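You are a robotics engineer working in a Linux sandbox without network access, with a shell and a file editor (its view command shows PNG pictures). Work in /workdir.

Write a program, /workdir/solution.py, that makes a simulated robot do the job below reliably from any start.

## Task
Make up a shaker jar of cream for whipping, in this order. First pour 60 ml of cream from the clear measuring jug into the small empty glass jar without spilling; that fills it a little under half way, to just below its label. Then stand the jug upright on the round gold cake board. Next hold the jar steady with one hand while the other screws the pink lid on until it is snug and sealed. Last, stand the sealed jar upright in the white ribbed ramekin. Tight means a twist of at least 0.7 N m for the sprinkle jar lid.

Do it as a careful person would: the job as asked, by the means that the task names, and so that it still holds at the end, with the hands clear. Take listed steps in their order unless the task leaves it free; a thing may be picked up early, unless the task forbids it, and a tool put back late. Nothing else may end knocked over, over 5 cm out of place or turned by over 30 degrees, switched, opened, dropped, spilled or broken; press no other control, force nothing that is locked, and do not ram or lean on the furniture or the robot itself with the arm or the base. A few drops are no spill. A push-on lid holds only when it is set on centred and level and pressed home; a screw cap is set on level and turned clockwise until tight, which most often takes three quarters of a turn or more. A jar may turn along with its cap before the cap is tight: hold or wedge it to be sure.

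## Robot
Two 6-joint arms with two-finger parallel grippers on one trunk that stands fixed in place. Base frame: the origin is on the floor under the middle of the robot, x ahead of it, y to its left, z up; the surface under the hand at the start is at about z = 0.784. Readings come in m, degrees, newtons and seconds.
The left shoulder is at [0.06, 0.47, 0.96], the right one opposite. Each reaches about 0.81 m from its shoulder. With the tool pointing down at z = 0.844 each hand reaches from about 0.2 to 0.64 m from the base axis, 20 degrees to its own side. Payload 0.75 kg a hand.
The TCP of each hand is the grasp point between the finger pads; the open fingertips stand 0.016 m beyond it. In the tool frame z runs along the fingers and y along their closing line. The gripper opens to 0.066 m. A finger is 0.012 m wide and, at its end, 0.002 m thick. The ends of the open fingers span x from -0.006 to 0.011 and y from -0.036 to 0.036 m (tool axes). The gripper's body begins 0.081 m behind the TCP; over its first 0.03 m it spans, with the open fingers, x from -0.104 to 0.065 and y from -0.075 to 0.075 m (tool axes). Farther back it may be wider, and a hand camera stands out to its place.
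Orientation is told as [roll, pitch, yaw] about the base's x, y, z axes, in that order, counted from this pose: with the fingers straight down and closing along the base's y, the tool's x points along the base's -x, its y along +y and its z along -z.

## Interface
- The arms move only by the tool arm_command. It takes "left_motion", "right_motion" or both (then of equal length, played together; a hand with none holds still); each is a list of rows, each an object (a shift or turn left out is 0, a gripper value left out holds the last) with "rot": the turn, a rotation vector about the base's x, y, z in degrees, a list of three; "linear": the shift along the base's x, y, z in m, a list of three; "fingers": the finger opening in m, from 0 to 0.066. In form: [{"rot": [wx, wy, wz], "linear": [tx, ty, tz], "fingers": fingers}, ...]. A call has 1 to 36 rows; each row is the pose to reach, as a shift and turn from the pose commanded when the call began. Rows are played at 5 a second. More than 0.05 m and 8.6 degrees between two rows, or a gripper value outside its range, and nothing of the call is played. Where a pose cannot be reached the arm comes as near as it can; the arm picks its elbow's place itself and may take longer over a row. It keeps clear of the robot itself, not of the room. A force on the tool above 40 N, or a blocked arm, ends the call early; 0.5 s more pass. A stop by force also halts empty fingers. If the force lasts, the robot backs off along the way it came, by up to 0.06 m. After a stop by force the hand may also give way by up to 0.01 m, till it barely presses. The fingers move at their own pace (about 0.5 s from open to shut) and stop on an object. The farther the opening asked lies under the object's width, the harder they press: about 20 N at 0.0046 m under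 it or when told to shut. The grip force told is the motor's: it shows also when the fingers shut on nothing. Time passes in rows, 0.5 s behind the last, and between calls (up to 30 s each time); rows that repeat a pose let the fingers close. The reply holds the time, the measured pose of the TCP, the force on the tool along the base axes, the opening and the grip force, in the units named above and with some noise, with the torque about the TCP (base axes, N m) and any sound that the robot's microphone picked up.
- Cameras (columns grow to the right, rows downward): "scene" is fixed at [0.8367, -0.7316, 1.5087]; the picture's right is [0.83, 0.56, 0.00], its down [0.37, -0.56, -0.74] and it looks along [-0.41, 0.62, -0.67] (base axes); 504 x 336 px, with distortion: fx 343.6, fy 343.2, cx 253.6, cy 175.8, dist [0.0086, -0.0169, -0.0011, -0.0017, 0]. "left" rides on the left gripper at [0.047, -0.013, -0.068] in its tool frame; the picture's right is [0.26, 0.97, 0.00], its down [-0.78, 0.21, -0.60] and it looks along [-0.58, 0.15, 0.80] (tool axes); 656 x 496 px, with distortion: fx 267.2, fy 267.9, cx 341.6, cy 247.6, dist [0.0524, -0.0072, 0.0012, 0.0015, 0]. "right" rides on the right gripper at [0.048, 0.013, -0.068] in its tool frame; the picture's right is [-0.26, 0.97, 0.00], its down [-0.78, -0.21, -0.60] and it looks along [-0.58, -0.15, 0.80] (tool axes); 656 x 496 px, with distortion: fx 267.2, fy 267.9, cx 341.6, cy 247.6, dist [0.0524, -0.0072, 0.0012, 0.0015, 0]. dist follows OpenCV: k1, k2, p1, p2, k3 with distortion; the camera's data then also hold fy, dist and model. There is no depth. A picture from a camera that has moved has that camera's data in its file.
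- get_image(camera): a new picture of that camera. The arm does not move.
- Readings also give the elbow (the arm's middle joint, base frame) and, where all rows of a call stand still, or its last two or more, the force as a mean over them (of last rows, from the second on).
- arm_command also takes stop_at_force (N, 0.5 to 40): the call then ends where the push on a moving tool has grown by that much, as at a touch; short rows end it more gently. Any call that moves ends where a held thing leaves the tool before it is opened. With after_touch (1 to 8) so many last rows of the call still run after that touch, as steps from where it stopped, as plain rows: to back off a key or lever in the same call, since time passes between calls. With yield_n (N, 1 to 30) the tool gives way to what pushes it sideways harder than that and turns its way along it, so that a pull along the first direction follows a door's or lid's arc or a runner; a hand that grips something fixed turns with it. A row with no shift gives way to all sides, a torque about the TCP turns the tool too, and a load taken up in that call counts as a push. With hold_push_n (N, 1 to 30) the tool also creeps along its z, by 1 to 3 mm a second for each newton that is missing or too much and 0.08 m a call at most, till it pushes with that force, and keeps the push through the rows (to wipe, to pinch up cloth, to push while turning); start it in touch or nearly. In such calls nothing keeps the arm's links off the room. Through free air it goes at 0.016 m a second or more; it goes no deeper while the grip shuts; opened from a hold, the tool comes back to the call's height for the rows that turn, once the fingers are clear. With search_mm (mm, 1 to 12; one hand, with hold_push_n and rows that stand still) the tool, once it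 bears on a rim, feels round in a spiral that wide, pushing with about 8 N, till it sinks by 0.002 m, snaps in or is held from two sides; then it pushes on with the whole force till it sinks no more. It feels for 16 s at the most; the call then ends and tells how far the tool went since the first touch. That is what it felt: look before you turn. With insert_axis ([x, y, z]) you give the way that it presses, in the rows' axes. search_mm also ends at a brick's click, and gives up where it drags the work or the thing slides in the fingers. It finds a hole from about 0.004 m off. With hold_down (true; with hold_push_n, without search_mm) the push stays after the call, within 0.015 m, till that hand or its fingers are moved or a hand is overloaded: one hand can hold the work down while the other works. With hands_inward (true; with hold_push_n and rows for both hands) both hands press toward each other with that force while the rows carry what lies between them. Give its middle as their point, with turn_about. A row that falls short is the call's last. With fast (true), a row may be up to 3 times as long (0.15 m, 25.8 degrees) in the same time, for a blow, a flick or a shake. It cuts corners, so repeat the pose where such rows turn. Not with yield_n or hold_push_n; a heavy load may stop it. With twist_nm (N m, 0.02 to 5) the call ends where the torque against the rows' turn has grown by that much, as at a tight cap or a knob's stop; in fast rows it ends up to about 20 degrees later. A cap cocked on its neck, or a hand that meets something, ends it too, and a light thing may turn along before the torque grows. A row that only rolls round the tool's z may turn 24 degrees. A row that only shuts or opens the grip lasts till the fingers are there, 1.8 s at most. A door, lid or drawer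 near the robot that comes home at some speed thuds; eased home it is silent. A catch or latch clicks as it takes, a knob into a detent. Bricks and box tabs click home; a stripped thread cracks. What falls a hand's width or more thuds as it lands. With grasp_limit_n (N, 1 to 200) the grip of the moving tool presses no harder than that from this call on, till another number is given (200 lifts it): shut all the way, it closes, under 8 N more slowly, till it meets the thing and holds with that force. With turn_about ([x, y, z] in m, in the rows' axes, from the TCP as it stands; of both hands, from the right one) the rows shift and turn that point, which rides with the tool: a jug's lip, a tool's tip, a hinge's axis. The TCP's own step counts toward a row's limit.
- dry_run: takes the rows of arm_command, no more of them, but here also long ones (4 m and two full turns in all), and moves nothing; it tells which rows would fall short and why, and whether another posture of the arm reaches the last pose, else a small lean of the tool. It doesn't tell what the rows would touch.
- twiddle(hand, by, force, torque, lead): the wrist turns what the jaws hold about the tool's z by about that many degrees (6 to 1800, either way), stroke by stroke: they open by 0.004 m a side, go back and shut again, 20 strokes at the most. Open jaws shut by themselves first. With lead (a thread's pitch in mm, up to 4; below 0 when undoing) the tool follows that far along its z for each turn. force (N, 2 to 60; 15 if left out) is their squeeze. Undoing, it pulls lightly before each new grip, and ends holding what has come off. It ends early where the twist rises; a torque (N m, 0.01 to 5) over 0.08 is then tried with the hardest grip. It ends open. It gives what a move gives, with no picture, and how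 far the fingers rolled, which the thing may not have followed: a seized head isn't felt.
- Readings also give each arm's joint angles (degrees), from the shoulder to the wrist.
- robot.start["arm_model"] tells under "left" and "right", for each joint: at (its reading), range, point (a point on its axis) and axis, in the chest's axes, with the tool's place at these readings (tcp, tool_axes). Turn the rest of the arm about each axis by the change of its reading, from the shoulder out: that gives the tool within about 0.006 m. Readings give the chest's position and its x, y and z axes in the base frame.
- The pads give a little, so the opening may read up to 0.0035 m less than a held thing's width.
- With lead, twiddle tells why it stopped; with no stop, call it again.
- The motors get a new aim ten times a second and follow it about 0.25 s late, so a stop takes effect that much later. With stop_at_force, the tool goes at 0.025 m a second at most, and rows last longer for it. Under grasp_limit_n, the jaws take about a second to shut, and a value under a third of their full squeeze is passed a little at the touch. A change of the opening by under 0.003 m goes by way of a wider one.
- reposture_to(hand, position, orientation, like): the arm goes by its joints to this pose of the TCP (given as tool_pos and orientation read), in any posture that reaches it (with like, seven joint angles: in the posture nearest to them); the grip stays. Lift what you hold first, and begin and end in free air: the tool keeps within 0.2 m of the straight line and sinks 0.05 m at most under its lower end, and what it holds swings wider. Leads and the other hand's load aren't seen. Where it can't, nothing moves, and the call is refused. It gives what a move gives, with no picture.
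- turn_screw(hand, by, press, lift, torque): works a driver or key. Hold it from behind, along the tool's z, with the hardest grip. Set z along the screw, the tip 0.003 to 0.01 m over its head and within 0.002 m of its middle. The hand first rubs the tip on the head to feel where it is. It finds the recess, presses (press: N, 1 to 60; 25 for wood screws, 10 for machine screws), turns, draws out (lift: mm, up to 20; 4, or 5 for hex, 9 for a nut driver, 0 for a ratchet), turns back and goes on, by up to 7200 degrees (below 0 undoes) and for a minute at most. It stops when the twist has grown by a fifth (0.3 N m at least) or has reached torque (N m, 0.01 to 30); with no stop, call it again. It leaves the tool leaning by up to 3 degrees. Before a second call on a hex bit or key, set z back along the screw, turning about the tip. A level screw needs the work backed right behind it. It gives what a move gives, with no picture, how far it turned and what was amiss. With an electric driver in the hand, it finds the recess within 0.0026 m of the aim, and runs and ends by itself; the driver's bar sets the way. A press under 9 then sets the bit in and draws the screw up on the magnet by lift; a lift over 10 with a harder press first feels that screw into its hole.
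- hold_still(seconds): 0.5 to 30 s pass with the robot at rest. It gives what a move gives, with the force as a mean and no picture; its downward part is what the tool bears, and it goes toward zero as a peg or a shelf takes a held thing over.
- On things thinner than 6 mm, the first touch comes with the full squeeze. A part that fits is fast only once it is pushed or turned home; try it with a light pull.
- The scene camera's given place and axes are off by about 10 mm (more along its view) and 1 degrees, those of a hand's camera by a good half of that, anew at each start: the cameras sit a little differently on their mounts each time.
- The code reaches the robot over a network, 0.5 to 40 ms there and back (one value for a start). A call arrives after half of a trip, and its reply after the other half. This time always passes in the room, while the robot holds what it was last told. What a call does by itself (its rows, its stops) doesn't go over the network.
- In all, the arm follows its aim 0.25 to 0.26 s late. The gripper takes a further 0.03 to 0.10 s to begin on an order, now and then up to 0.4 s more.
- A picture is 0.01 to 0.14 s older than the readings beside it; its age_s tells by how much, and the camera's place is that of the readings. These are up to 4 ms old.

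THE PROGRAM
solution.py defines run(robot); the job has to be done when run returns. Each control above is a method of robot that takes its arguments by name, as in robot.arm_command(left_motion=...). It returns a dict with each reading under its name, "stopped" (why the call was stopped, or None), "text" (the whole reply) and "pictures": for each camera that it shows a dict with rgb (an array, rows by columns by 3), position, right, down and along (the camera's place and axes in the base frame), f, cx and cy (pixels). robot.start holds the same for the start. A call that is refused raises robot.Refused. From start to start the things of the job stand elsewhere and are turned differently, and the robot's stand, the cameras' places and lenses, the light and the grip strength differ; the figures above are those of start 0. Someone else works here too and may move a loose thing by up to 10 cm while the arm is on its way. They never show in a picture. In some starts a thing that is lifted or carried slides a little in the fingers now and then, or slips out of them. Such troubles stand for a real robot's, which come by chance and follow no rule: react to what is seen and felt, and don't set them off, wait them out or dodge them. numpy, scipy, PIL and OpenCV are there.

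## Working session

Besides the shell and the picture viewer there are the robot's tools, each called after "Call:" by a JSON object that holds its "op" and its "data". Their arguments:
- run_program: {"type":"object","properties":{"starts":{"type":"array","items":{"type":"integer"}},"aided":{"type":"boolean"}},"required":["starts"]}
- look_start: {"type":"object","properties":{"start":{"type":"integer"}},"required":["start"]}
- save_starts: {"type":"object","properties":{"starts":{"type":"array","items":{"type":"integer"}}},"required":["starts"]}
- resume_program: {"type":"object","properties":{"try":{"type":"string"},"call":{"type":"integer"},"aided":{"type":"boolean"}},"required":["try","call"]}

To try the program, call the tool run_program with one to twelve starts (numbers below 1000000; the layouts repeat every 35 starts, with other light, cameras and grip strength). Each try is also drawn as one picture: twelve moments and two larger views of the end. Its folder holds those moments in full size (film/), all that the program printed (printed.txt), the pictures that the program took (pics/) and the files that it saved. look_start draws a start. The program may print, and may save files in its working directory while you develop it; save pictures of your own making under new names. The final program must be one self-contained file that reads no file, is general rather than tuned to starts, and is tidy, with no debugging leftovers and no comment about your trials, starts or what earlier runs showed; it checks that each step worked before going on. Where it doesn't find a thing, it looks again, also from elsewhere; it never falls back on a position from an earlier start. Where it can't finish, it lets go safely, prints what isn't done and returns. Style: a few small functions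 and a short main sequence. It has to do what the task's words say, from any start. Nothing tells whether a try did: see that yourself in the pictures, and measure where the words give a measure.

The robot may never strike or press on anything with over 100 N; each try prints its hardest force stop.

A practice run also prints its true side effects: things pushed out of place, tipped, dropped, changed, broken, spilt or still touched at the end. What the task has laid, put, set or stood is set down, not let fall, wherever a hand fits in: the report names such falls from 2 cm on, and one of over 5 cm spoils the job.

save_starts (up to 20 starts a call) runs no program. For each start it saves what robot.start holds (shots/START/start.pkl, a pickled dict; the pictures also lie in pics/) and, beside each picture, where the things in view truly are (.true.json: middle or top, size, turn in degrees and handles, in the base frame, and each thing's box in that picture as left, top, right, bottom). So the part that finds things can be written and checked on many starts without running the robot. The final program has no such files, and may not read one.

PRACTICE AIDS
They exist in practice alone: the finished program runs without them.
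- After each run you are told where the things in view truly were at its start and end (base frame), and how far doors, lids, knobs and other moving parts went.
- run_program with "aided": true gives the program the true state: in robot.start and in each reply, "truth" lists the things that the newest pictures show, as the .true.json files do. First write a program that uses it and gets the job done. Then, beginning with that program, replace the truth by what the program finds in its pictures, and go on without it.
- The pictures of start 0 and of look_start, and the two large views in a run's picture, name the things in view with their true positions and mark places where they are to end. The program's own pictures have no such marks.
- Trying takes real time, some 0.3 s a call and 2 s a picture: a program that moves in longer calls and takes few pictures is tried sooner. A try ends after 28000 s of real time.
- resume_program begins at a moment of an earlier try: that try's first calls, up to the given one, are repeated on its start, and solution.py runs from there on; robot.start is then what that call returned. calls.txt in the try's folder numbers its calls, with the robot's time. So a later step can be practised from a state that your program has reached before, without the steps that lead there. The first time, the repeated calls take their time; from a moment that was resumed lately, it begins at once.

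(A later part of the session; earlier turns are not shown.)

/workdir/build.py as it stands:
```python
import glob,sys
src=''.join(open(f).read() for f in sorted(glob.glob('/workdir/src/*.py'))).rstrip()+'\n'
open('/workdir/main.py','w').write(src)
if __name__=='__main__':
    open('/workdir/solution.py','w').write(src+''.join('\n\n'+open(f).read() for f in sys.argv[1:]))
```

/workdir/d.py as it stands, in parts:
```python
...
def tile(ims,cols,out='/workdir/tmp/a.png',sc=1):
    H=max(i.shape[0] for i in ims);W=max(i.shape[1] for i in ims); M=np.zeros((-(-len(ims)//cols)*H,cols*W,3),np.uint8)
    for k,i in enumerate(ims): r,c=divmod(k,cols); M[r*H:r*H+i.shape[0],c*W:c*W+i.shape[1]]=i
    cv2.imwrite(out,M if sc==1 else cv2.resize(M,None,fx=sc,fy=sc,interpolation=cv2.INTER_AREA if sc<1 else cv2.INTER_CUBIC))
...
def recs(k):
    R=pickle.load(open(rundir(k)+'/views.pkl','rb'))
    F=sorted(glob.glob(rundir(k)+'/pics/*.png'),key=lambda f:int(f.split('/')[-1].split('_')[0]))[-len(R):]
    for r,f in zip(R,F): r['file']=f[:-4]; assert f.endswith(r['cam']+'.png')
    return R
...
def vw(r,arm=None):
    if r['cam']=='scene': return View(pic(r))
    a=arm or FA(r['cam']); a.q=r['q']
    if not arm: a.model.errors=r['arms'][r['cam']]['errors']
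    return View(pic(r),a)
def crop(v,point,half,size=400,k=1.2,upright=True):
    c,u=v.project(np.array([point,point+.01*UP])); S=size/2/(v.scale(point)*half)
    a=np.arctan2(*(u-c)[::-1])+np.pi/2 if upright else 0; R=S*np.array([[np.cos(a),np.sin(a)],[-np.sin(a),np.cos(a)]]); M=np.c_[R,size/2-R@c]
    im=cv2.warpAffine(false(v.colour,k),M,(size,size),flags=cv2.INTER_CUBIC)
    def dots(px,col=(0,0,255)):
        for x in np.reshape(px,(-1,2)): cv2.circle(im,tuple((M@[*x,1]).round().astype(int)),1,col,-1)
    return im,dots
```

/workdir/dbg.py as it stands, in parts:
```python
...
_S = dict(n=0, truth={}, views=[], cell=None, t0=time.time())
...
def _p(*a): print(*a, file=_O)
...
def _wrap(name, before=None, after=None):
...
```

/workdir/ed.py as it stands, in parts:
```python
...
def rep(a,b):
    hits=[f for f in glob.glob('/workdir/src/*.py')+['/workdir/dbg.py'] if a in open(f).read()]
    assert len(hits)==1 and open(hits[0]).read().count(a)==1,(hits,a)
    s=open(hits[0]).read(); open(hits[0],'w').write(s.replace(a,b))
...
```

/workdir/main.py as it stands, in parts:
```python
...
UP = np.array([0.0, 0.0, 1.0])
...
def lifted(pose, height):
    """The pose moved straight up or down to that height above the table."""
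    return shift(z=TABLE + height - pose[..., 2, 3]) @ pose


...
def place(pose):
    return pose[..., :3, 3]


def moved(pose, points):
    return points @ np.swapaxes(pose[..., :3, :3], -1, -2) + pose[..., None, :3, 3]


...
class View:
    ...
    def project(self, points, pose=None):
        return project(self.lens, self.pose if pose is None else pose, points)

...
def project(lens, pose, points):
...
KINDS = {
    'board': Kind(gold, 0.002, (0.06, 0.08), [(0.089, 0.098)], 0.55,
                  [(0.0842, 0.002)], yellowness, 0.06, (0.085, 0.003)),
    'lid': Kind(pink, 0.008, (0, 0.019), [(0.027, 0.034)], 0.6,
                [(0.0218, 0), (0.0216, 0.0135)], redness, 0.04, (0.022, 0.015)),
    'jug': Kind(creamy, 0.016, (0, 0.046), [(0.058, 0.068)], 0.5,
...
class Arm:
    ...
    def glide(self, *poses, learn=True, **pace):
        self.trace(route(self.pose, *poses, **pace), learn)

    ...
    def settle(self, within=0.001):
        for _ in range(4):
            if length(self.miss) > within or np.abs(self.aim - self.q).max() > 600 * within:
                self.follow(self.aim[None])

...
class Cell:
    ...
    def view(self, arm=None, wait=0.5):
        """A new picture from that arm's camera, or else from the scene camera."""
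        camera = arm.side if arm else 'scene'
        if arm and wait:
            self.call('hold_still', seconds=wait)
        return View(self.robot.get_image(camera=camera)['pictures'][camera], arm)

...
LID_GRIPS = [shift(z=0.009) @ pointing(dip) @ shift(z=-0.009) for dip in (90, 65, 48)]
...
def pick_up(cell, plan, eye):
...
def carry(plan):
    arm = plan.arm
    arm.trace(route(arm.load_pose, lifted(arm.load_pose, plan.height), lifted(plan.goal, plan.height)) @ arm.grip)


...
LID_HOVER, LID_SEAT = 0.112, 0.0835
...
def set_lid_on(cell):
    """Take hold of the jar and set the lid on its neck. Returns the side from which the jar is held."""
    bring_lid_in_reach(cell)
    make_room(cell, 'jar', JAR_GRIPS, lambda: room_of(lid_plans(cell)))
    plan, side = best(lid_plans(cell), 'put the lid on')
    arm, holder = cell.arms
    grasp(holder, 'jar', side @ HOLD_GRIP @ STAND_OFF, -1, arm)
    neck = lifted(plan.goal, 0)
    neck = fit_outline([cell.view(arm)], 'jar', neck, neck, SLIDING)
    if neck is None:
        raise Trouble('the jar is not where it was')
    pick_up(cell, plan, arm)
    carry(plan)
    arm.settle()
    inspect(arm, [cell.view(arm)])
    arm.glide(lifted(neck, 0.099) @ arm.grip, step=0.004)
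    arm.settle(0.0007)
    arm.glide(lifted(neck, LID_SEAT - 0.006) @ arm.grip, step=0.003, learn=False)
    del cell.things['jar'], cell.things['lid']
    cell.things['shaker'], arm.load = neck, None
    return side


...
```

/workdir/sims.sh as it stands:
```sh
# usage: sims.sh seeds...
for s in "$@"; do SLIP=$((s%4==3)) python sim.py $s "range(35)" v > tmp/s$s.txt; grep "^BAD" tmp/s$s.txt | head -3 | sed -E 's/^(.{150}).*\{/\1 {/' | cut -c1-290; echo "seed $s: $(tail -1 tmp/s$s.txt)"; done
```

```bash
cd /workdir && cat src/h_move.py src/i_pour.py; cat dbg.py exp.py d.py
```

```text
# ---------------------------------------------------------------- picking and placing

Plan = namedtuple('Plan', 'name arm bend grip start height goal room')

STAND_OFF = shift(z=np.array([-0.068, -0.034, 0]))
HANDLE_GRIPS = [shift(0.0955, 0, 0.095) @ turn('z', side) @ pointing(5) @ shift(z=0.013) for side in (90, -90)]
HANDLE_TOP_GRIPS = [shift(0.077, 0, 0.124) @ turn('z', side) @ pointing(90) for side in (0, 180)]
JAR_GRIPS = [shift(z=0.047) @ pointing(dip) @ shift(z=-0.003) for dip in (30, 48)]
LID_GRIPS = [shift(z=0.009) @ pointing(dip) @ shift(z=-0.009) for dip in (90, 65, 48)]
SHAKER_GRIPS = [shift(z=0.0875) @ pointing(dip) @ shift(z=-0.006) for dip in (90, 70, 50, 35)]
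SLIDES = shift(z=np.array([0, -0.01, -0.02]))
PLAY = np.array([0.5, 3, 0.5, 0.004, 0.0005, 0.005])
JUG_PLAY, TILTED_JUG_PLAY = np.array([1, 3, 1, 0.002, 0.002, 0.005]), np.array([1, 0, 1, 0.002, 0.002, 0.004])


def opening(name):
    return 0.034 if name == 'jug' else OPEN


def any_way_round(poses):
    return (np.reshape(poses, (-1, 1, 4, 4)) @ turn('z', np.arange(0, 360, 15))).reshape(-1, 4, 4)


def load_room(cell, name, poses, without=()):
    return clearance(balls_at(poses, LOAD_BALLS[name]), cell.posts([name, *without]), ())


def take_room(arm, name, grip, bend, others=()):
    """The poses as which the thing may be gripped, and for each the room there is to do so."""
    pose, posts = arm.cell.things[name], arm.cell.posts([name])
    if arm.load == name:
        return arm.load_pose[None], np.array([AMPLE])
    poses = pose[None] if name == 'jug' else any_way_round(pose)
    return poses, rate(arm, (poses @ grip)[:, None] @ STAND_OFF, bend, posts, opening(name), others)


def carry_way(plan, **pace):
    return route(lifted(plan.start, plan.height), lifted(plan.goal, plan.height), **pace) @ plan.grip


def plans(cell, name, arms, grips, goals, others=()):
    """Ways to take the thing to one of the goals, the roomiest and shortest first.

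    A goal is a pose to set it down at, or a row of poses for it to pass through.
    """
    holder, posts, gap = cell.holder(name), cell.posts([name]), opening(name)
    ends, options = goals if goals.ndim == 3 else goals[:, 0], []
    for arm, bend, grip in [(holder, holder.bend, holder.grip)] if holder else itertools.product(arms, (1, -1), grips):
        starts, take = take_room(arm, name, grip, bend, others)
        if take.max() > ENOUGH:
            ways = (goals @ grip)[:, None] @ STAND_OFF if goals.ndim == 3 else goals @ grip
            room = np.minimum.outer(take, rate(arm, ways, bend, posts, gap, others, swung=goals.ndim == 3))
            effort = cdist(*(arm.model.joints(poses @ grip, bend) for poses in (starts, ends)))
            merit = np.where(room > ENOUGH, room - 3e-5 * effort - 1e-5 * len(options), -1)
            options += [(merit[i, j], Plan(name, arm, bend, grip, starts[i], 0, ends[j], room[i, j]))
                        for j, i in enumerate(merit.argmax(0)) if merit[i, j] > -1]
    for _, plan in sorted(options, key=lambda option: -option[0]):
        lowest = max(plan.start[2, 3] - TABLE, plan.goal[2, 3] - TABLE, 0.018)
        load = balls_at(np.linalg.inv(plan.grip), LOAD_BALLS[name])
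        for height in sorted({max(height, lowest) for height in (0, 0.04, 0.075, 0.12)}):
            way = carry_way(plan._replace(height=height), step=0.025, swing=8)
            if rate(plan.arm, way[None], plan.bend, posts, gap, others, load, swung=False)[0] > ENOUGH:
                yield plan._replace(height=height)
                break


def best(choices, what):
    choice = next(choices, None)
    if choice is None:
        raise Trouble(f'no way to {what}')
    return choice


def swept(arm, tools, bend, bare=False):
    q = arm.model.joints(tools, bend)
    return arm_balls(arm, q, arm.gap).reshape(-1, 4) if bare else all_balls(arm, q)


def views_of(name, arm, eye):
    """Pictures of a thing at the arm's fingers: from the eye and, of a small thing, from the arm's own camera."""
    return [arm.cell.view(camera) for camera in ([eye] if name == 'jug' or eye is arm else [eye, arm])]


def grasp(arm, name, way, bend, eye):
    """Approach the thing through three tool poses and close the hand, while the eye checks that the thing stays put."""
    cell, q = arm.cell, arm.model.joints(way, bend)
    arm.set_fingers(opening(name))
    if eye is not arm:
        park(arm)
        postures = [*q, *(raised(arm, q[0], part) for part in (0.3, 0.6, 1))]
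        watch(eye, name, cell.things[name], all_balls(arm, postures), all_balls(arm, q[:2]))
    travel(arm, q[0])
    confirm(cell, name, cell.view(eye))
    arm.around = name
    arm.glide(way[1])
    arm.settle(0.0015)
    confirm(cell, name, cell.view(eye))
    arm.glide(way[2], step=0.006, learn=False)
    arm.set_fingers(0)
    if not arm.grips(name):
        raise Trouble(f'the fingers missed the {name}')


def pick_up(cell, plan, eye):
    arm = plan.arm
    grasp(arm, plan.name, plan.start @ plan.grip @ STAND_OFF, plan.bend, eye)
    arm.load, arm.grip, arm.bare_sag = plan.name, plan.grip, arm.sag
    arm.glide(lifted(plan.start, 0.018) @ arm.grip, step=0.004)
    arm.settle(0.002)
    inspect(arm, views_of(plan.name, arm, eye))


def inspect(arm, views):
    """See how the load sits in the hand. Returns whether the views show it."""
    name, pivot, play = arm.load, arm.pose, PLAY
    if not arm.grips(name):
        raise Trouble(f'the {name} has slipped out of the hand')
    if name == 'jug':
        pivot[:3, :3] = arm.load_pose[:3, :3]
        play = JUG_PLAY if pivot[2, 2] > 0.9 else TILTED_JUG_PLAY
    pose = fit_outline(views, name, arm.load_pose @ SLIDES, pivot, play, arm.cell.shape(name))
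    if pose is not None:
        arm.grip = np.linalg.inv(pose) @ arm.pose
    return pose is not None


def carry(plan):
    arm = plan.arm
    arm.trace(route(arm.load_pose, lifted(arm.load_pose, plan.height), lifted(plan.goal, plan.height)) @ arm.grip)


def put_down(arm, goal):
    arm.glide(shift(z=0.008) @ goal @ arm.grip, step=0.006)
    arm.settle(0.002)
    arm.sag = arm.bare_sag
    arm.glide(shift(z=-0.003) @ goal @ arm.grip, step=0.002, learn=False)
    arm.cell.things[arm.load] = goal
    let_go(arm)


def let_go(arm):
    arm.set_fingers(opening(arm.around))
    arm.around = arm.load = None
    way = line(arm.pose, arm.pose @ STAND_OFF[0])
    arm.trace(way[:max(1, np.isfinite(arm.model.joints(way, arm.bend)[:, 1]).sum())], learn=False)


def transfer(cell, plan, onto=None):
    """Pick the thing up, unless it is held already, and set it down at the plan's goal."""
    arm, eye = plan.arm, cell.other(plan.arm)
    if not arm.load:
        pick_up(cell, plan, eye)
    tools = np.concatenate([carry_way(plan, step=0.04, swing=15), plan.goal @ plan.grip @ STAND_OFF])
    watch(eye, plan.name, plan.goal, swept(arm, tools, plan.bend), swept(arm, tools[-4:-2], plan.bend, bare=True))
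    if onto:
        confirm(cell, onto, cell.view(eye))
    carry(plan)
    views = views_of(plan.name, arm, eye)
    inspect(arm, views)
    if onto:
        confirm(cell, onto, views[0])
    put_down(arm, plan.goal)
    park(eye)
    park(arm)


def room_of(choices):
    return next((choice[0].room for choice in choices), 0)


def resting_poses(cell, name, margin):
    """Poses at which the thing could be set down on the table, the nearest first; the jug's suit the right hand."""
    here = cell.spot(name)
    for spot in sorted([here, *cell.free_spots], key=lambda spot: length(spot - here)):
        poses = on_table(spot, bearing(spot - SHOULDER['right'][:2]) - np.array([60, 45] if name == 'jug' else [0]))
        if length(spot - cell.spot('board')) > 0.095 + KINDS[name].radius:
            yield from poses[load_room(cell, name, poses) > (0.01 if spot is here else margin)]


def make_room(cell, name, grips=(), room=lambda: AMPLE):
    """If the job ahead has little room, or the thing is in a hand, set it down where the job has more."""
    for wanted, margin in ((0.014, 0.04), (0.007, 0.015), (-np.inf, 0.015)):
        if not cell.holder(name) and room() > 0.75 * wanted:
            return
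        for pose in resting_poses(cell, name, margin):
            with cell.supposing(name, pose):
                better = room() > wanted
            goals = pose[None] if name == 'jug' and wanted > 0 else any_way_round(pose)
            if better and (plan := next(plans(cell, name, cell.arms, grips, goals), None)):
                transfer(cell, plan)
                return look_around(cell)
    raise Trouble(f'no place to set the {name} down')


def stand(cell, name, grips, base):
    """Stand the thing on the middle of its base; by way of the table if no hand can take it straight there."""
    def choices():
        return plans(cell, name, cell.arms, grips, any_way_round(on_table(cell.spot(base), height=SEATS[base][1])))

    if not any(choices()):
        make_room(cell, name, grips, lambda: room_of(zip(choices())))
    transfer(cell, best(choices(), f'move the {name}'), base)


# ---------------------------------------------------------------- pouring

LIP = np.array([-0.0705, 0, 0.145])
LEVELS, FILL_LEVEL = np.arange(JAR_FLOOR, 0.042, 0.00025), JAR_FLOOR + PORTION / JAR_AREA
READY_TILT, BRINK_TILT, LAST_TILT = 54, 61, 77


def pouring(jar, heading, tilt):
    """The jug's pose when it is tilted toward the heading, with its lip nearing the jar's mouth as the tilt grows."""
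    back = np.interp(tilt, (0, 45, BRINK_TILT), (0.045, 0.012, 0.001))
    height = np.interp(tilt, (0, 20, 40, READY_TILT, BRINK_TILT), (0.172, 0.16, 0.13, 0.118, 0.109))
    lip = shift(*place(jar)) @ turn('z', heading) @ shift(-back, 0, height)
    return lip @ turn('y', tilt) @ turn('z', 180) @ shift(*-LIP)


def level_lookouts(jar):
    """Tool poses that put the camera level with the cream in the filled jar."""
    distance, dip, yaw = np.array([*itertools.product((0.15, 0.18, 0.22), (30, 42, 18, 50), range(0, 360, 10))]).T
    return shift(*place(jar)) @ turn('z', yaw) @ shift(-distance, 0, 0.042) @ pointing(dip) @ shift(*-LENS_AT)


def pour_plans(cell):
    """Ways to bring the jug to the jar, each with the left arm's postures for watching the jug and the level."""
    jar = cell.things['jar']
    ways = pouring(jar, np.arange(0, 360, 10)[:, None], np.array([0, 20, 40, READY_TILT, BRINK_TILT, LAST_TILT]))
    for plan in plans(cell, 'jug', [cell.right], HANDLE_GRIPS, ways[load_room(cell, 'jug', ways, ['jar']).min(1) > 0.01]):
        heading = bearing(-plan.goal[:2, 0])
        others = np.concatenate([swept(plan.arm, pouring(jar, heading, np.arange(0, 80, 11)) @ plan.grip, plan.bend),
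                                 *balls_at(pouring(jar, heading, np.arange(0, 80, 11)), LOAD_BALLS['jug'])])
        ready = pouring(jar, heading, READY_TILT)
        points = np.array([place(jar) + 0.075 * UP, *moved(ready, np.array([(-0.05, 0, 0.05), (0, 0, 0)]))])
        screens = swept(plan.arm, ready @ plan.grip, plan.bend, bare=True)
        high = choose_lookout(cell.left, lookouts(points[:2].mean(0), (62, 50)), points, others, screens)
        low = choose_lookout(cell.left, level_lookouts(jar), moved(jar, circle(0.02, 0.02, 4)), others, screens)
        if high is not None and low is not None:
            yield plan, high, low


def far_wall(cell, wait):
    """The colours on the jar's far wall, a row for each of the LEVELS, in a new picture that shows the jar in place."""
    view = cell.view(cell.left, wait)
    jar = confirm(cell, 'jar', view)
    sides = turn('z', bearing(jar - place(view.pose)) + np.linspace(-60, 60, 41))
    wall = jar + place(sides @ shift(0.024)) + LEVELS[:, None, None] * UP
    return cv2.blur(np.nan_to_num(sample(view.colour, view.project(wall))), (5, 1))


def cream_level(wall, before, old_level):
    """The height up to which the wall looks unlike it did before, when the cream stood at the old level."""
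    change = np.min([np.abs((wall - np.roll(before, rows, 0)) / (0.2, 0.035, 0.05)).max(2) for rows in range(-6, 7)], 0)
    return LEVELS[np.argmax(np.cumsum(np.maximum(ramp(change, 0.4, 1).mean(1), LEVELS <= old_level) - 0.55))]


def jug_tilt(arm):
    return np.degrees(np.arccos(min(arm.model.tool(arm.aim)[2, :3] @ arm.grip[2, :3], 1)))


def tilt_jug(arm, pose_at, tilt, step=1.5):
    first = jug_tilt(arm)
    arm.trace(pose_at(np.linspace(first, tilt, int(abs(tilt - first) / step) + 2)[1:]) @ arm.grip)


def fill(cell, pose_at):
    """Tilt the jug on, the slower the fuller the jar, and tilt it back in time."""
    arm = cell.right
    before = far_wall(cell, 0.5), cell.level
    try:
        while cell.level < FILL_LEVEL - 0.002 and (tilt := jug_tilt(arm)) < LAST_TILT - 5:
            step = 3.5 if tilt < BRINK_TILT - 1 else 0.5 if cell.level < 0.012 else 0.35 if cell.level < 0.027 else 0.15
            tilt_jug(arm, pose_at, tilt + step, step=0.8)
            cell.level = cream_level(far_wall(cell, 0), *before)
    finally:
        tilt_jug(arm, pose_at, min(jug_tilt(arm), BRINK_TILT), step=4)
        cell.call('hold_still', seconds=2)
    cell.level = cream_level(far_wall(cell, 0.5), *before)


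def arrange(cell):
    """See that the jug, the lid and the jar stand where the hands can work with them."""
    make_room(cell, 'jug', HANDLE_GRIPS + HANDLE_TOP_GRIPS,
              lambda: max(take_room(cell.right, 'jug', HANDLE_GRIPS[0], -1)[1][0], room_of(pour_plans(cell))))
    bring_lid_in_reach(cell)
    make_room(cell, 'jar', JAR_GRIPS, lambda: (room := lid_room(cell)) and min(room, room_of(pour_plans(cell))))


def pour_cream(cell):
    arm, eye = cell.right, cell.left
    if not (arm.load == 'jug' and abs(arm.grip[2, 2]) < 0.5 and any(pour_plans(cell))):
        arrange(cell)
    plan, high, low = best(pour_plans(cell), 'pour')
    pose_at = partial(pouring, cell.things['jar'], bearing(-plan.goal[:2, 0]))

    def check():
        view = cell.view(eye)
        confirm(cell, 'jar', view)
        if not inspect(arm, [view]):
            raise Trouble('the jug has shifted in the hand')

    if not arm.load:
        pick_up(cell, plan, eye)
    travel(eye, high)
    confirm(cell, 'jar', cell.view(eye))
    carry(plan)
    check()
    try:
        tilt_jug(arm, pose_at, READY_TILT)
        arm.settle()
        check()
        travel(eye, low)
        fill(cell, pose_at)
    finally:
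        if arm.grips('jug'):
            tilt_jug(arm, pose_at, 0)


def park_jug(cell):
    stand(cell, 'jug', HANDLE_GRIPS + HANDLE_TOP_GRIPS, 'board')


import sys, pickle, time, traceback, os
np.set_printoptions(suppress=True, linewidth=250, precision=1)
_N = {'measuring jug': 'jug', 'sprinkle jar': 'jar', 'sprinkle jar lid': 'lid', 'cake board': 'board', 'ramekin': 'ramekin', 'candle cup': 'cup'}
_S = dict(n=0, truth={}, views=[], cell=None, t0=time.time())
_O = open('o.txt', 'w', buffering=1)
def _p(*a): print(*a, file=_O)
def _stack():
    return '>'.join( f.name for f in traceback.extract_stack() if f.filename == _stack.__code__.co_filename and not f.name.startswith(('_', '<')) and f.name not in ('run', 'call', 'play', 'follow', 'trace', 'attempt'))
def _truth(r):
    out = []
    for t in r.get('truth') or []:
        n = _N.get(t['name'])
        if n:
            v = (*t['centre'], t['yaw'], t['tilt'])
            if _S['truth'].get(n) != v: out.append(f"{n}({v[0]*1000:.0f},{v[1]*1000:.0f},{v[2]*1000-784:.0f} y{v[3]:.0f} t{v[4]})")
            _S['truth'][n] = v
    return ' '.join(out)
_C = {'jug': (0.0147, 0, 0.0725), 'jar': (0, 0, .0465), 'shaker': (0, 0, .0465), 'lid': (0, 0, .0075), 'board': (0, 0, 0), 'ramekin': (0, 0, .023)}
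def _bel(n, pose):
    c = place(pose @ shift(*_C[n])) * 1000
    return f"~{n}({c[0]:.1f},{c[1]:.1f},{c[2]-784:.1f} y{bearing(pose[:2,0]):.1f} t{np.degrees(np.arccos(min(1,pose[2,2]))):.1f})"
class _R:
    def __init__(s, r): s.r = r; s.start = r.start; s.Refused = r.Refused
    def __getattr__(s, name):
        def _f(**k):
            _S['n'] += 1
            r = getattr(s.r, name)(**k)
            h = k.get('hand') or k.get('camera') or ('left' if 'left_motion' in k else 'right' if 'right_motion' in k else '')
            extra = [x for x in r['text'].split('\n') if x and not x.startswith(('left_', 'right_', 'chest', 'clock', 'stops so')) and 'joints allow' not in x and name != 'get_image']
            m = ''; c = _S['cell']
            if h in ('left', 'right') and name != 'get_image':
                c.reply = r; a = getattr(c, h)
                m = f"rows {len(k.get(h+'_motion',[]))} p {place(a.pose)*1000-[0,0,784]} q6 {a.q[5]:.0f} gap {a.gap*1000:.1f} {r[h+'_grip_force']:.0f}N tz {r[h+'_wrist_torque'][2]:.2f} " + (_bel(a.load, a.load_pose) if a.load else '')
            tr = _truth(r)
            if name != 'hold_still' or tr or r.get('stopped'): _p(_S['n'], r.get('clock'), h[:1], _stack(), m, tr, r.get('stopped') or '', ' | '.join(extra)[:200])
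            return r
        return _f
_ci = Cell.__init__
def _init(s, robot):
    _S['cell'] = s; _ci(s, robot)
    if os.path.exists('/workdir/tmp/resume.txt') and robot.start['clock'] > 0:
        f = open('/workdir/tmp/resume.txt').read().strip(); d, arms, n = pickle.load(open(f, 'rb')); vars(s).update(d); _S['n'] = n
        for a, (v, e) in zip(s.arms, arms): vars(a).update(v); a.model.errors = e
Cell.__init__ = _init
def _save(tag):
    c = _S['cell']
    pickle.dump(({k: v for k, v in vars(c).items() if k not in ('robot', 'reply', 'arms', 'left', 'right')}, [({k: v for k, v in vars(a).items() if k not in ('cell', 'model')}, a.model.errors) for a in c.arms], _S['n']), open(f"state_{_S['n']}_{tag}.pkl", 'wb'))
_cv = Cell.view
def _view(s, arm=None, *a, **k):
    v = _cv(s, arm, *a, **k)
    _S['views'].append(dict(n=_S['n'], cam=arm.side if arm else 'scene', tag=_stack(), pose=v.pose, q=v.q, things=dict(s.things), truth=dict(_S['truth']), clock=s.reply['clock'], cream=CREAM - JAR_AREA * (s.level - JAR_FLOOR),
                            arms={a.side: dict(pose=a.pose, load=a.load, grip=a.grip, errors=a.model.errors, gap=a.gap) for a in s.arms}))
    return v
Cell.view = _view
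def _wrap(name, before=None, after=None):
    f = globals().get(name)
    if f is None: return
    def _g(*a, **k):
        if before and before(*a, **k) == 'skip': return
        r = f(*a, **k)
        if after: after(r, *a, **k)
        return r
    _g.__doc__ = f.__doc__; globals()[name] = _g
def _desc(p):
    g = [f'{k[:-6]}{i}' for k, v in list(globals().items()) if k.endswith('_GRIPS') for i, x in enumerate(v) if x is p.grip]
    return f"   PLAN {p.name} {p.arm.side} {p.bend:+.0f} {g} {place(p.start)[:2]*1000}->{place(p.goal)[:2]*1000} turn {wrap(bearing(p.goal[:2,0])-bearing(p.start[:2,0])):.0f} h{p.height*1000:.0f} r{p.room*1000:.0f}"
_wrap('calibrate', after=lambda r, *a: _p('   CALIB', {k: round(float(v), 2) for k, v in r.items()}, *[(x.model.errors / Model.SPREAD) for x in _S['cell'].arms]))
_wrap('take_stock', after=lambda r, c, *a: _p('   STOCK', *[_bel(n, p) for n, p in c.things.items()], '\n   TRUE', *[f"{n}({v[0]*1000:.0f},{v[1]*1000:.0f},{v[2]*1000-784:.0f} y{v[3]:.0f} t{v[4]})" for n, v in _S['truth'].items()]))
_wrap('fit_outline', after=lambda r, v, n, pose, *a, **k: _p('   FIT', n, fit_outline.last[0], fit_outline.last[1] * 1e3, _bel(n, r) if r is not None else 'NONE'))
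_wrap('pick_up', before=lambda c, p, *a: _p(_desc(p)))
_wrap('carry', before=lambda p, *a: _p(_desc(p)))
_wrap('cream_level', after=lambda r, *a: _p(f'   LEVEL {r*1000:.1f}'))
_fo = Arm.follow; _S['follow'] = []
def _follow(s, path, *a, **k):
    d = dict(side=s.side, q0=s.q, path=np.array(path), sag=s.sag.copy(), fr=s.friction.copy(), load=s.load, tag=_stack()); r = _fo(s, path, *a, **k); d.update(q=s.q, n=_S['n']); _S['follow'].append(d); return r
Arm.follow = _follow
_STEPS = ['look_around', 'pour_cream', 'park_jug', 'screw_lid', 'seat_jar']
def _step(name):
    def _b(*a):
        if _S.get('skip') and _S['skip'] != name: return 'skip'
        _S['skip'] = None; _p('STEP', name, f"real {time.time()-_S['t0']:.0f}s"); _save(name)
    _wrap(name, before=_b)
for _x in _STEPS: _step(_x)
STEPS = tuple(s._replace(do=globals()[s.do.__name__]) for s in STEPS)
_ti = Trouble.__init__
Trouble.__init__ = lambda s, *a: (_ti(s, *a), _p('TROUBLE', *a, '@', _stack()))[0]
_run = run
def run(robot):
    if robot.start['clock'] > 0: _S['skip'] = open('/workdir/tmp/resume.txt').read().strip()[:-4].split('state_')[1].split('_', 1)[1]
    _p(_truth(robot.start))
    try: _run(_R(robot))
    except Exception: _p(traceback.format_exc()[-900:]); print(traceback.format_exc()[-200:])
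    _p('END', _S['n'], f"real {time.time()-_S['t0']:.0f}s", _S['truth'])
    pickle.dump(_S['follow'], open('follow.pkl', 'wb'))
    pickle.dump(_S['views'], open('views.pkl', 'wb'))
def _load(robot):
    import glob
    cell = Cell(robot)
    s = next(s for s in (0, 6, 11, 27, 34, 2) if np.abs(np.subtract(pickle.load(open(f'/workdir/shots/{s}/start.pkl', 'rb'))['left_tool_pos'], robot.start['left_tool_pos'])).max() < 0.001)
    f = sorted(glob.glob(sorted(glob.glob(f'/workdir/runs/01[79]_start{s}'))[-1] + '/state_*.pkl'), key=lambda f: int(f.split('state_')[1].split('_')[0]))[1]
    d, arms, n = pickle.load(open(f, 'rb')); vars(cell).update(d); cell.level = JAR_FLOOR
    for a, (v, e) in zip(cell.arms, arms): a.model.errors = e; a.jump(PARKED)
    look_around(cell)
    return cell

def _say(cell, tag):
    t = _S['truth']; r = cell.reply; j = place(np.linalg.inv(cell.right.pose) @ shift(*(t['jar'][:3] + _S['off']))) * 1000
    _p(f"   X {tag}: rel {wrap(t['jar'][3]-t['lid'][3]-_S['rel0']-180)+180:.0f} jar y{t['jar'][3]:.0f} t{t['jar'][4]} z{t['jar'][2]*1000-784:.0f} depth {-j[2]:.0f} L {r['left_wrist_torque'][2]} q6 {cell.left.q[5]:.0f} g{cell.left.gap*1000:.1f} R {r['right_wrist_torque'][2]} g{cell.right.gap*1000:.1f} {r['right_grip_force']:.0f}N")
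def _steps(cell, tag, n=10):
    T = []; _say(cell, tag)
    for _ in range(n):
        cell.left.play([cell.left.command + [0, 0, 0, 0, 0, 4]]); T.append(f"{cell.reply['left_wrist_torque'][2]}/{_S['truth']['jar'][3]:.0f}/{_S['truth']['lid'][3]:.0f}")
    _p('   X   ', *T); _say(cell, '  ->')

def _lid():
    t = _S['truth']; d = (np.subtract(t['lid'][:3], t['jar'][:3]) * 1000).round().astype(int); return f"({d[0]},{d[1]},{d[2]} t{t['lid'][4]}/{t['jar'][4]})"
def _run(robot):
    cell = _load(robot); arm, holder = cell.arms
    for _ in range(3):
        try: side = set_lid_on(cell); break
        except Trouble: clear_hands(cell); look_around(cell); set_loads_down(cell)
    _S['rel0'] = _S['truth']['jar'][3] - _S['truth']['lid'][3]; _S['off'] = np.r_[cell.spot('shaker') - _S['truth']['jar'][:2], 0]
    _say(cell, 'set on' + _lid()); regrip(arm, side); _say(cell, 'regrip' + _lid())
    off = place(arm.pose) - _S['truth']['jar'][:3]
    cell.view(arm); cell.view(holder, 0)
    for r, a in itertools.product((0.003, 0.0045), (0, 90, 180, 270)):
        c = stroke_start(_S['truth']['jar'][:3] + off, side); p = c @ turn('z', a) @ shift(r) @ turn('z', -a); o = []
        arm.glide(shift(z=0.017) @ arm.pose, shift(z=0.017) @ p, step=0.004); arm.settle(0.0007); cell.view(arm); cell.view(holder, 0); o += ['over', _S['n'], _lid()]
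        arm.glide(shift(z=-0.005) @ p, step=0.003, learn=False); o += ['down', _lid(), f'{place(arm.pose)[2]*1000-784:.1f}']
        arm.set_fingers(0.06); cell.view(arm, 0); cell.view(holder, 0); o += ['free', _S['n'], _lid()]
        if _S['truth']['lid'][2] < 0.85: _p('   X fell', r, a, *o); return
        regrip(arm, side)
        if _S['truth']['lid'][4] > 3:
            arm.glide(shift(z=0.012) @ arm.pose, shift(z=0.012) @ c, step=0.004); arm.settle(0.0007); arm.glide(shift(z=-0.005) @ c, step=0.003, learn=False); regrip(arm, side); o += ['reset', _lid()]
        _p('   X', r, a, *o)
    _S['rel0'] = _S['truth']['jar'][3] - _S['truth']['lid'][3]
    for _ in range(6):
        regrip(arm, side)
        snug = twist(arm, STROKE); _say(cell, 'stroke')
        if snug: break
    _say(cell, f'tight {tighten(arm, side):.2f}')
import sys; sys.path.insert(0,'/workdir')
import build
from main import *
import main, pickle, json, time, glob
np.set_printoptions(suppress=True,linewidth=220,precision=3)
NAMES={'measuring jug':'jug','sprinkle jar':'jar','sprinkle jar lid':'lid','cake board':'board','ramekin':'ramekin','candle cup':'cup'}
def tr(things):
    o={}
    for t in things:
        if t['name'] in NAMES:
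            c=np.array(t['centre'][:2])
            if t['name']=='measuring jug': y=np.radians(t['yaw']); c=c-.0147*np.array([np.cos(y),np.sin(y)]); o['yaw']=t['yaw']
            o[NAMES[t['name']]]=c
    return o
def truth(s): return tr([t for c in ('left','right','scene') for t in json.load(open(f'/workdir/shots/{s}/pics/000_{c}.true.json'))['things']])
def start(s): return pickle.load(open(f'/workdir/shots/{s}/start.pkl','rb'))
def false(F,k=3):
    F=np.nan_to_num(F); L,a,b=F[...,0],F[...,1]*k,F[...,2]*k; g=L-(a-b)/3
    return np.clip(np.dstack([g-b,g,g+a])*170,0,255).astype(np.uint8)
def tile(ims,cols,out='/workdir/tmp/a.png',sc=1):
    H=max(i.shape[0] for i in ims);W=max(i.shape[1] for i in ims); M=np.zeros((-(-len(ims)//cols)*H,cols*W,3),np.uint8)
    for k,i in enumerate(ims): r,c=divmod(k,cols); M[r*H:r*H+i.shape[0],c*W:c*W+i.shape[1]]=i
    cv2.imwrite(out,M if sc==1 else cv2.resize(M,None,fx=sc,fy=sc,interpolation=cv2.INTER_AREA if sc<1 else cv2.INTER_CUBIC))
def readq(h,r):
    qr=np.delete(r[h+'_joint angles'],2)*JOINT_SIGNS[h]; o=r[h+'_orientation']
    q=inverse(h,shift(*r[h+'_tool_pos'])@turn('z',o[2])@turn('y',o[1])@turn('x',o[0])@pointing(90),np.sign(qr[4]))
    return q if np.abs(q-qr).max()<.3 else qr
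class FA:
    def __init__(s,h): s.model=Model(h); s.side=h
def mkviews(log):
    A={h:FA(h) for h in('left','right')}; V=[]
    for h,q,r,g in log: A[h].q=readq(h,r); V.append(View(g['pictures'][h],A[h]))
    return A,V
def rundir(k): return sorted(glob.glob(f'/workdir/runs/*{k}'))[-1] if not str(k)[:3].isdigit() or '_' in str(k) else sorted(glob.glob(f'/workdir/runs/{k}*'))[-1]
def recs(k):
    R=pickle.load(open(rundir(k)+'/views.pkl','rb'))
    F=sorted(glob.glob(rundir(k)+'/pics/*.png'),key=lambda f:int(f.split('/')[-1].split('_')[0]))[-len(R):]
    for r,f in zip(R,F): r['file']=f[:-4]; assert f.endswith(r['cam']+'.png')
    return R
def pic(r):
    p=json.load(open(r['file']+'.json')); p['rgb']=cv2.imread(r['file']+'.png')[...,::-1]; return p
def vw(r,arm=None):
    if r['cam']=='scene': return View(pic(r))
    a=arm or FA(r['cam']); a.q=r['q']
    if not arm: a.model.errors=r['arms'][r['cam']]['errors']
    return View(pic(r),a)
def crop(v,point,half,size=400,k=1.2,upright=True):
    c,u=v.project(np.array([point,point+.01*UP])); S=size/2/(v.scale(point)*half)
    a=np.arctan2(*(u-c)[::-1])+np.pi/2 if upright else 0; R=S*np.array([[np.cos(a),np.sin(a)],[-np.sin(a),np.cos(a)]]); M=np.c_[R,size/2-R@c]
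    im=cv2.warpAffine(false(v.colour,k),M,(size,size),flags=cv2.INTER_CUBIC)
    def dots(px,col=(0,0,255)):
        for x in np.reshape(px,(-1,2)): cv2.circle(im,tuple((M@[*x,1]).round().astype(int)),1,col,-1)
    return im,dots
```

```bash
cd /workdir && grep "   X" runs/025_start27/o.txt | cut -c1-220; grep "   X" runs/025_start0/o.txt | cut -c1-220; cat > t19.py <<'E'
from d import *
R=recs('025_start27')
for r in R[-16:]: print(r['n'],r['cam'],r['tag'][-30:],r['truth'].get('lid'),r['truth'].get('jar'))
ims=[cv2.imread(r['file']+'.png') for r in R if 75<r['n']<92]
tile(ims,2,sc=0.8)
E
python t19.py
```

```text
   X set on(0,0,45 t0/0): rel 0 jar y125 t0 z46 depth 7 L -0.05 q6 -146 g42.9 R -0.09 g46.4 29N
   X regrip(0,0,46 t0/0): rel 0 jar y125 t0 z46 depth 8 L 0.02 q6 -146 g42.5 R 0.09 g46.4 29N
   X 0.003 0 over 85 (0,-4,62 t0/0) down (1,-7,51 t11/0) 105.2 free 89 (1,-8,48 t32/0) reset (1,-4,49 t26/2)
   X 0.003 90 over 116 (-3,-2,64 t26/2) down (1,-4,48 t25/2) 100.6 free 120 (0,-4,48 t25/2) reset (0,-3,49 t25/2)
   X fell 0.003 180 over 138 (0,2,67 t25/2) down (0,5,52 t11/0) 101.4 free 142 (46,167,-25 t51/0)
   X set on(0,-1,47 t5/0): rel 0 jar y41 t0 z46 depth 6 L 0.01 q6 -113 g42.9 R -0.02 g47.3 20N
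   X regrip(0,0,46 t1/1): rel 0 jar y41 t1 z47 depth 7 L 0.04 q6 -113 g42.7 R 0.11 g47.3 20N
   X 0.003 0 over 149 (-2,-4,61 t1/1) down (-1,-3,48 t20/0) 101.2 free 153 (-1,-3,47 t20/0) reset (3,-1,48 t22/1)
   X 0.003 90 over 176 (2,-2,60 t22/2) down (2,0,59 t21/1) 110.4 free 180 (3,0,48 t22/1) reset (3,1,48 t25/1)
   X 0.003 180 over 206 (4,1,50 t25/1) down (5,3,48 t26/2) 104.4 free 210 (6,2,48 t27/2) reset (5,2,48 t24/2)
   X 0.003 270 over 238 (7,3,62 t22/10) down (7,3,47 t13/10) 102.6 free 242 (6,5,44 t10/10) reset (6,6,47 t10/10)
   X 0.0045 0 over 268 (1,3,61 t10/10) down (4,2,51 t3/11) 105.0 free 272 (3,2,48 t16/11) reset (5,4,46 t9/9)
   X fell 0.0045 90 over 297 (-1,10,55 t12/9) down (0,8,53 t8/10) 112.9 free 301 (111,133,-26 t107/10)
60 left set_lid_on>pick_up>views_of (0.439, 0.099, 0.809, -90.0, 0) (0.323, 0.076, 0.83, 125.0, 0)
67 left set_lid_on (0.321, 0.079, 0.902, -72.0, 0) (0.323, 0.076, 0.83, 125.0, 0)
79 left  (0.322, 0.076, 0.876, -72.0, 0) (0.322, 0.076, 0.83, 125.0, 0)
80 right  (0.322, 0.076, 0.876, -72.0, 0) (0.322, 0.076, 0.83, 125.0, 0)
84 left  (0.322, 0.073, 0.893, -72.0, 0) (0.322, 0.077, 0.831, 125.0, 0)
85 right  (0.322, 0.073, 0.893, -72.0, 0) (0.322, 0.077, 0.831, 125.0, 0)
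88 left  (0.324, 0.068, 0.878, -67.0, 32) (0.323, 0.076, 0.83, 125.0, 0)
89 right  (0.324, 0.068, 0.878, -67.0, 32) (0.323, 0.076, 0.83, 125.0, 0)
115 left  (0.319, 0.074, 0.895, -70.0, 26) (0.322, 0.076, 0.831, 125.0, 2)
116 right  (0.319, 0.074, 0.895, -70.0, 26) (0.322, 0.076, 0.831, 125.0, 2)
119 left  (0.321, 0.073, 0.879, -70.0, 25) (0.321, 0.077, 0.831, 126.0, 2)
120 right  (0.321, 0.073, 0.879, -70.0, 25) (0.321, 0.077, 0.831, 126.0, 2)
137 left  (0.321, 0.078, 0.898, -77.0, 25) (0.321, 0.076, 0.831, 125.0, 2)
138 right  (0.321, 0.078, 0.898, -77.0, 25) (0.321, 0.076, 0.831, 125.0, 2)
141 left  (0.369, 0.243, 0.805, -74.0, 51) (0.323, 0.076, 0.83, 125.0, 0)
142 right  (0.369, 0.243, 0.805, -74.0, 51) (0.323, 0.076, 0.83, 125.0, 0)
```

View /workdir/tmp/a.png

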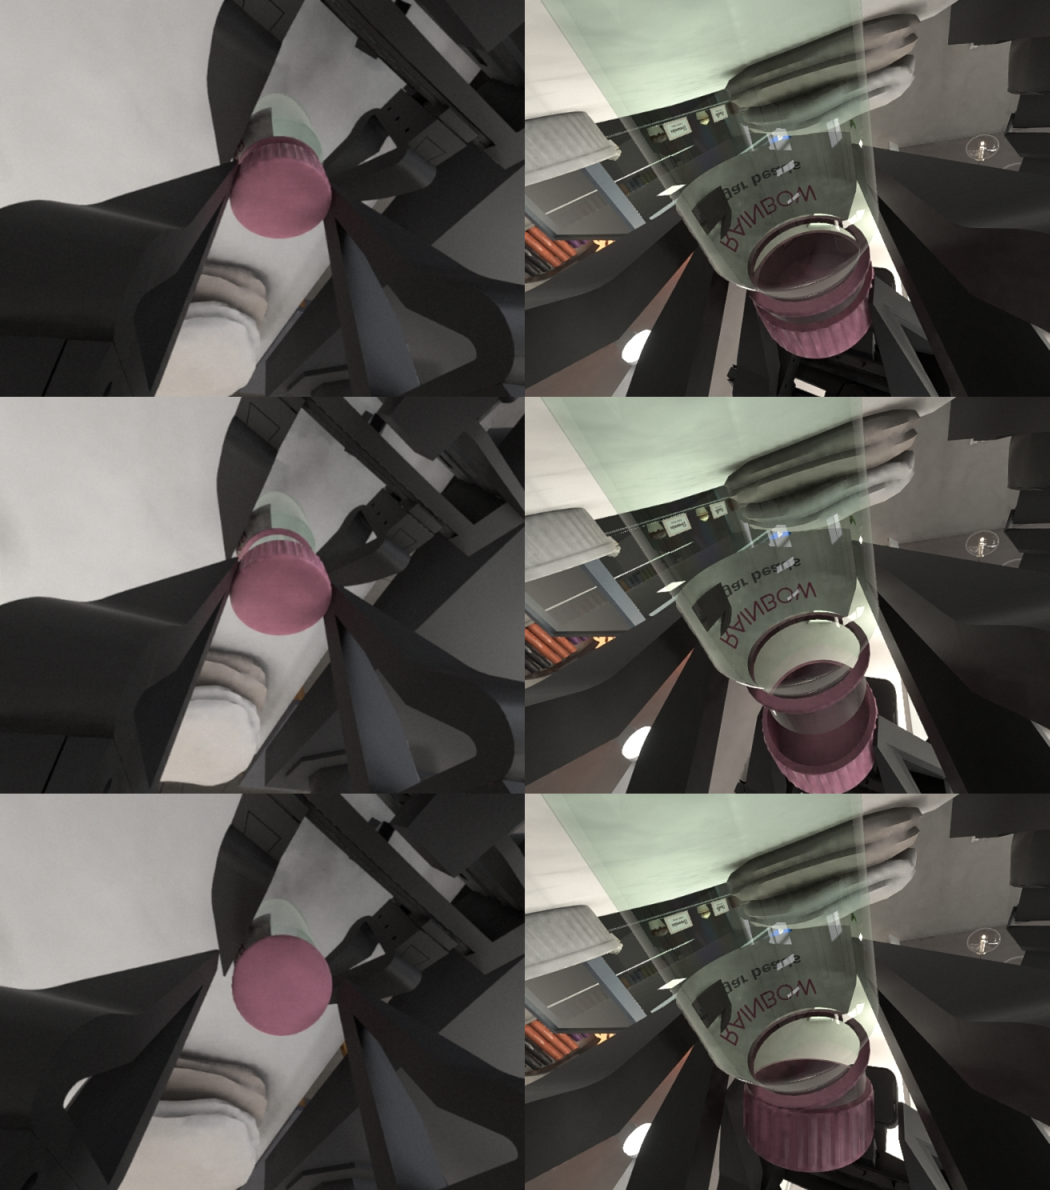

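```bash
cd /workdir && cat > t19.py <<'E'
from d import *
ims=[]
for k,ns in (('025_start27',(80,85)),('025_start0',(144,149))):
    R=recs(k)
    print([(r['n'],r['cam']) for r in R if r['tag']==''][:6])
    for r in R:
        if r['n'] in ns and r['cam']=='right':
            v=vw(r); neck=r['things']['shaker']
            im,dots=crop(v,place(neck)+.085*UP,0.04,size=500,k=1.5)
            dots(v.project(moved(neck,KINDS['jar'].points)))
            lid=r['arms']['left']['pose']@np.linalg.inv(LID_GRIPS[0])
            dots(v.project(moved(lid,KINDS['lid'].points)),(0,255,0))
            print(place(np.linalg.inv(neck)@v.pose)*1e3, place(np.linalg.inv(neck)@lid)*1e3)
            ims.append(im)
tile(ims,2)
E
python t19.py
```

```text
[(79, 'left'), (80, 'right'), (84, 'left'), (85, 'right'), (88, 'left'), (89, 'right')]
[-50.263  32.339  21.805] [ 0.614  0.097 82.2  ]
[-49.722  32.905  22.257] [-2.887  0.02  99.817]
[(140, 'left'), (141, 'right'), (148, 'left'), (149, 'right'), (152, 'left'), (153, 'right')]
[-58.084  28.075  28.04 ] [ -4.012  -2.62  100.478]
```

View /workdir/tmp/a.png

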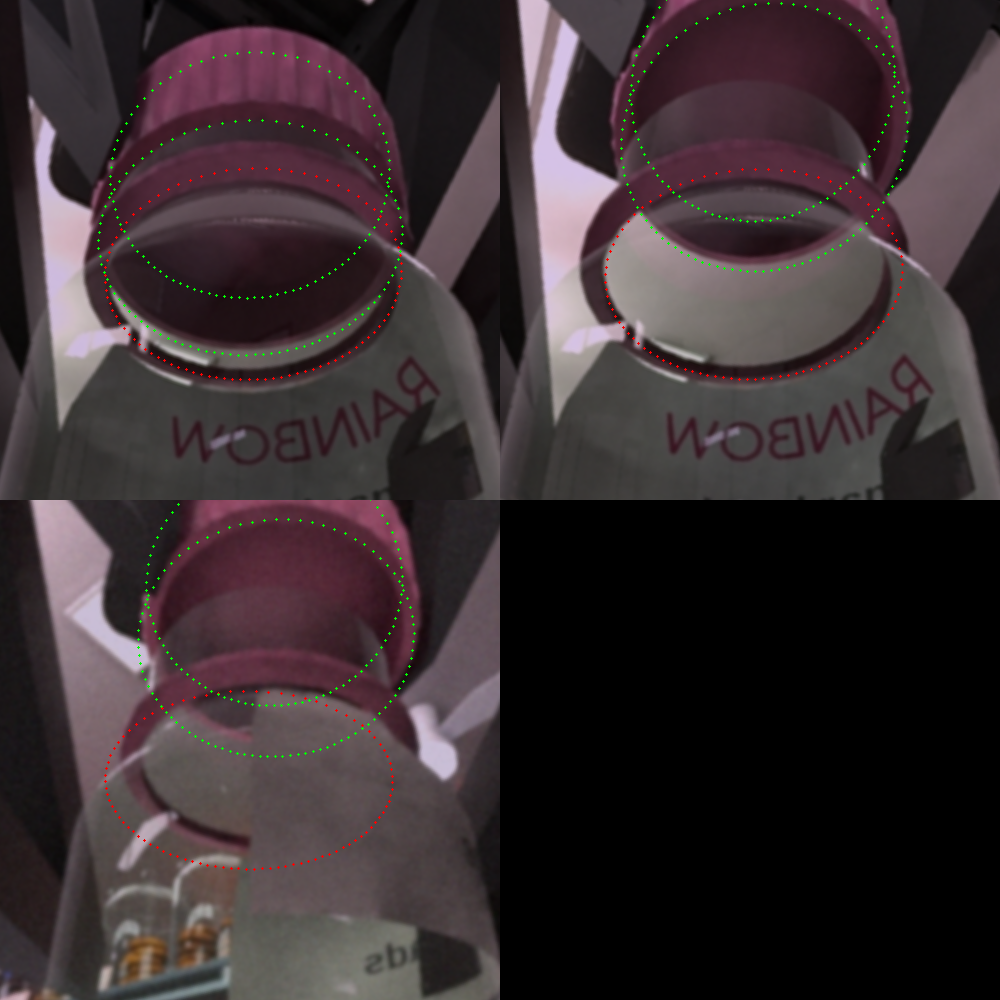

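```bash
cd /workdir && cat ed.py && cat > e1.py <<'E'
from ed import *
rep("""    pick_up(cell, plan, arm)
    carry(plan)
    arm.settle()
""","""    cell.view(holder, 0)
    pick_up(cell, plan, arm)
    carry(plan)
    arm.settle()
""")
rep("""    arm.glide(lifted(neck, 0.099) @ arm.grip, step=0.004)
    arm.settle(0.0007)
    arm.glide(lifted(neck, LID_SEAT - 0.006) @ arm.grip, step=0.003, learn=False)
""","""    arm.glide(lifted(neck, 0.098) @ arm.grip, step=0.004)
    arm.settle(0.0007)
    cell.view(holder), cell.view(arm, 0)
    arm.glide(lifted(neck, LID_SEAT - 0.006) @ arm.grip, step=0.003, learn=False)
    cell.view(holder), cell.view(arm, 0)
""")
E
python e1.py; cat >> dbg.py <<'E'
def _rg(r, arm, side):
    t = _S['truth']; _S['rg'] = _S.get('rg', 0) + 1
    if 'lid' in t:
        rel = t['jar'][3] - t['lid'][3]; _S.setdefault('rel0', rel); _p(f"   X regrip rel {(rel - _S['rel0'] + 20) % 360 - 20:.0f}", (np.subtract(t['lid'][:3], t['jar'][:3]) * 1000).round(), t['lid'][4], t['jar'][4])
    if _S['rg'] <= 2: _S['cell'].view(arm); _S['cell'].view(_S['cell'].right, 0)
_wrap('regrip', after=_rg)
_wrap('tighten', after=lambda r, *a: (_p('   X tight', r), _rg(0, *a)))
E
python build.py dbg.py && bash sims.sh 0 2>&1 | tail -3; python build.py dbg.py
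```

```text
import glob
def rep(a,b):
    hits=[f for f in glob.glob('/workdir/src/*.py')+['/workdir/dbg.py'] if a in open(f).read()]
    assert len(hits)==1 and open(hits[0]).read().count(a)==1,(hits,a)
    s=open(hits[0]).read(); open(hits[0],'w').write(s.replace(a,b))
def fn(name,new):
    """replace top-level or method def"""
    import re
    hits=[]
    for f in glob.glob('/workdir/src/*.py'):
        s=open(f).read()
        for m in re.finditer(r'^( *)def '+name+r'\(.*\n(?:(?:\1 .*\n|\n)*\1 .*\n)',s,re.M): hits.append((f,s,m))
    assert len(hits)==1,(name,len(hits))
    f,s,m=hits[0]; new=new.strip('\n')
    open(f,'w').write(s[:m.start()]+new+'\n'+s[m.end():] if new else s[:m.start()]+s[m.end():].lstrip('\n'))
seed 0: 35 of 35
```

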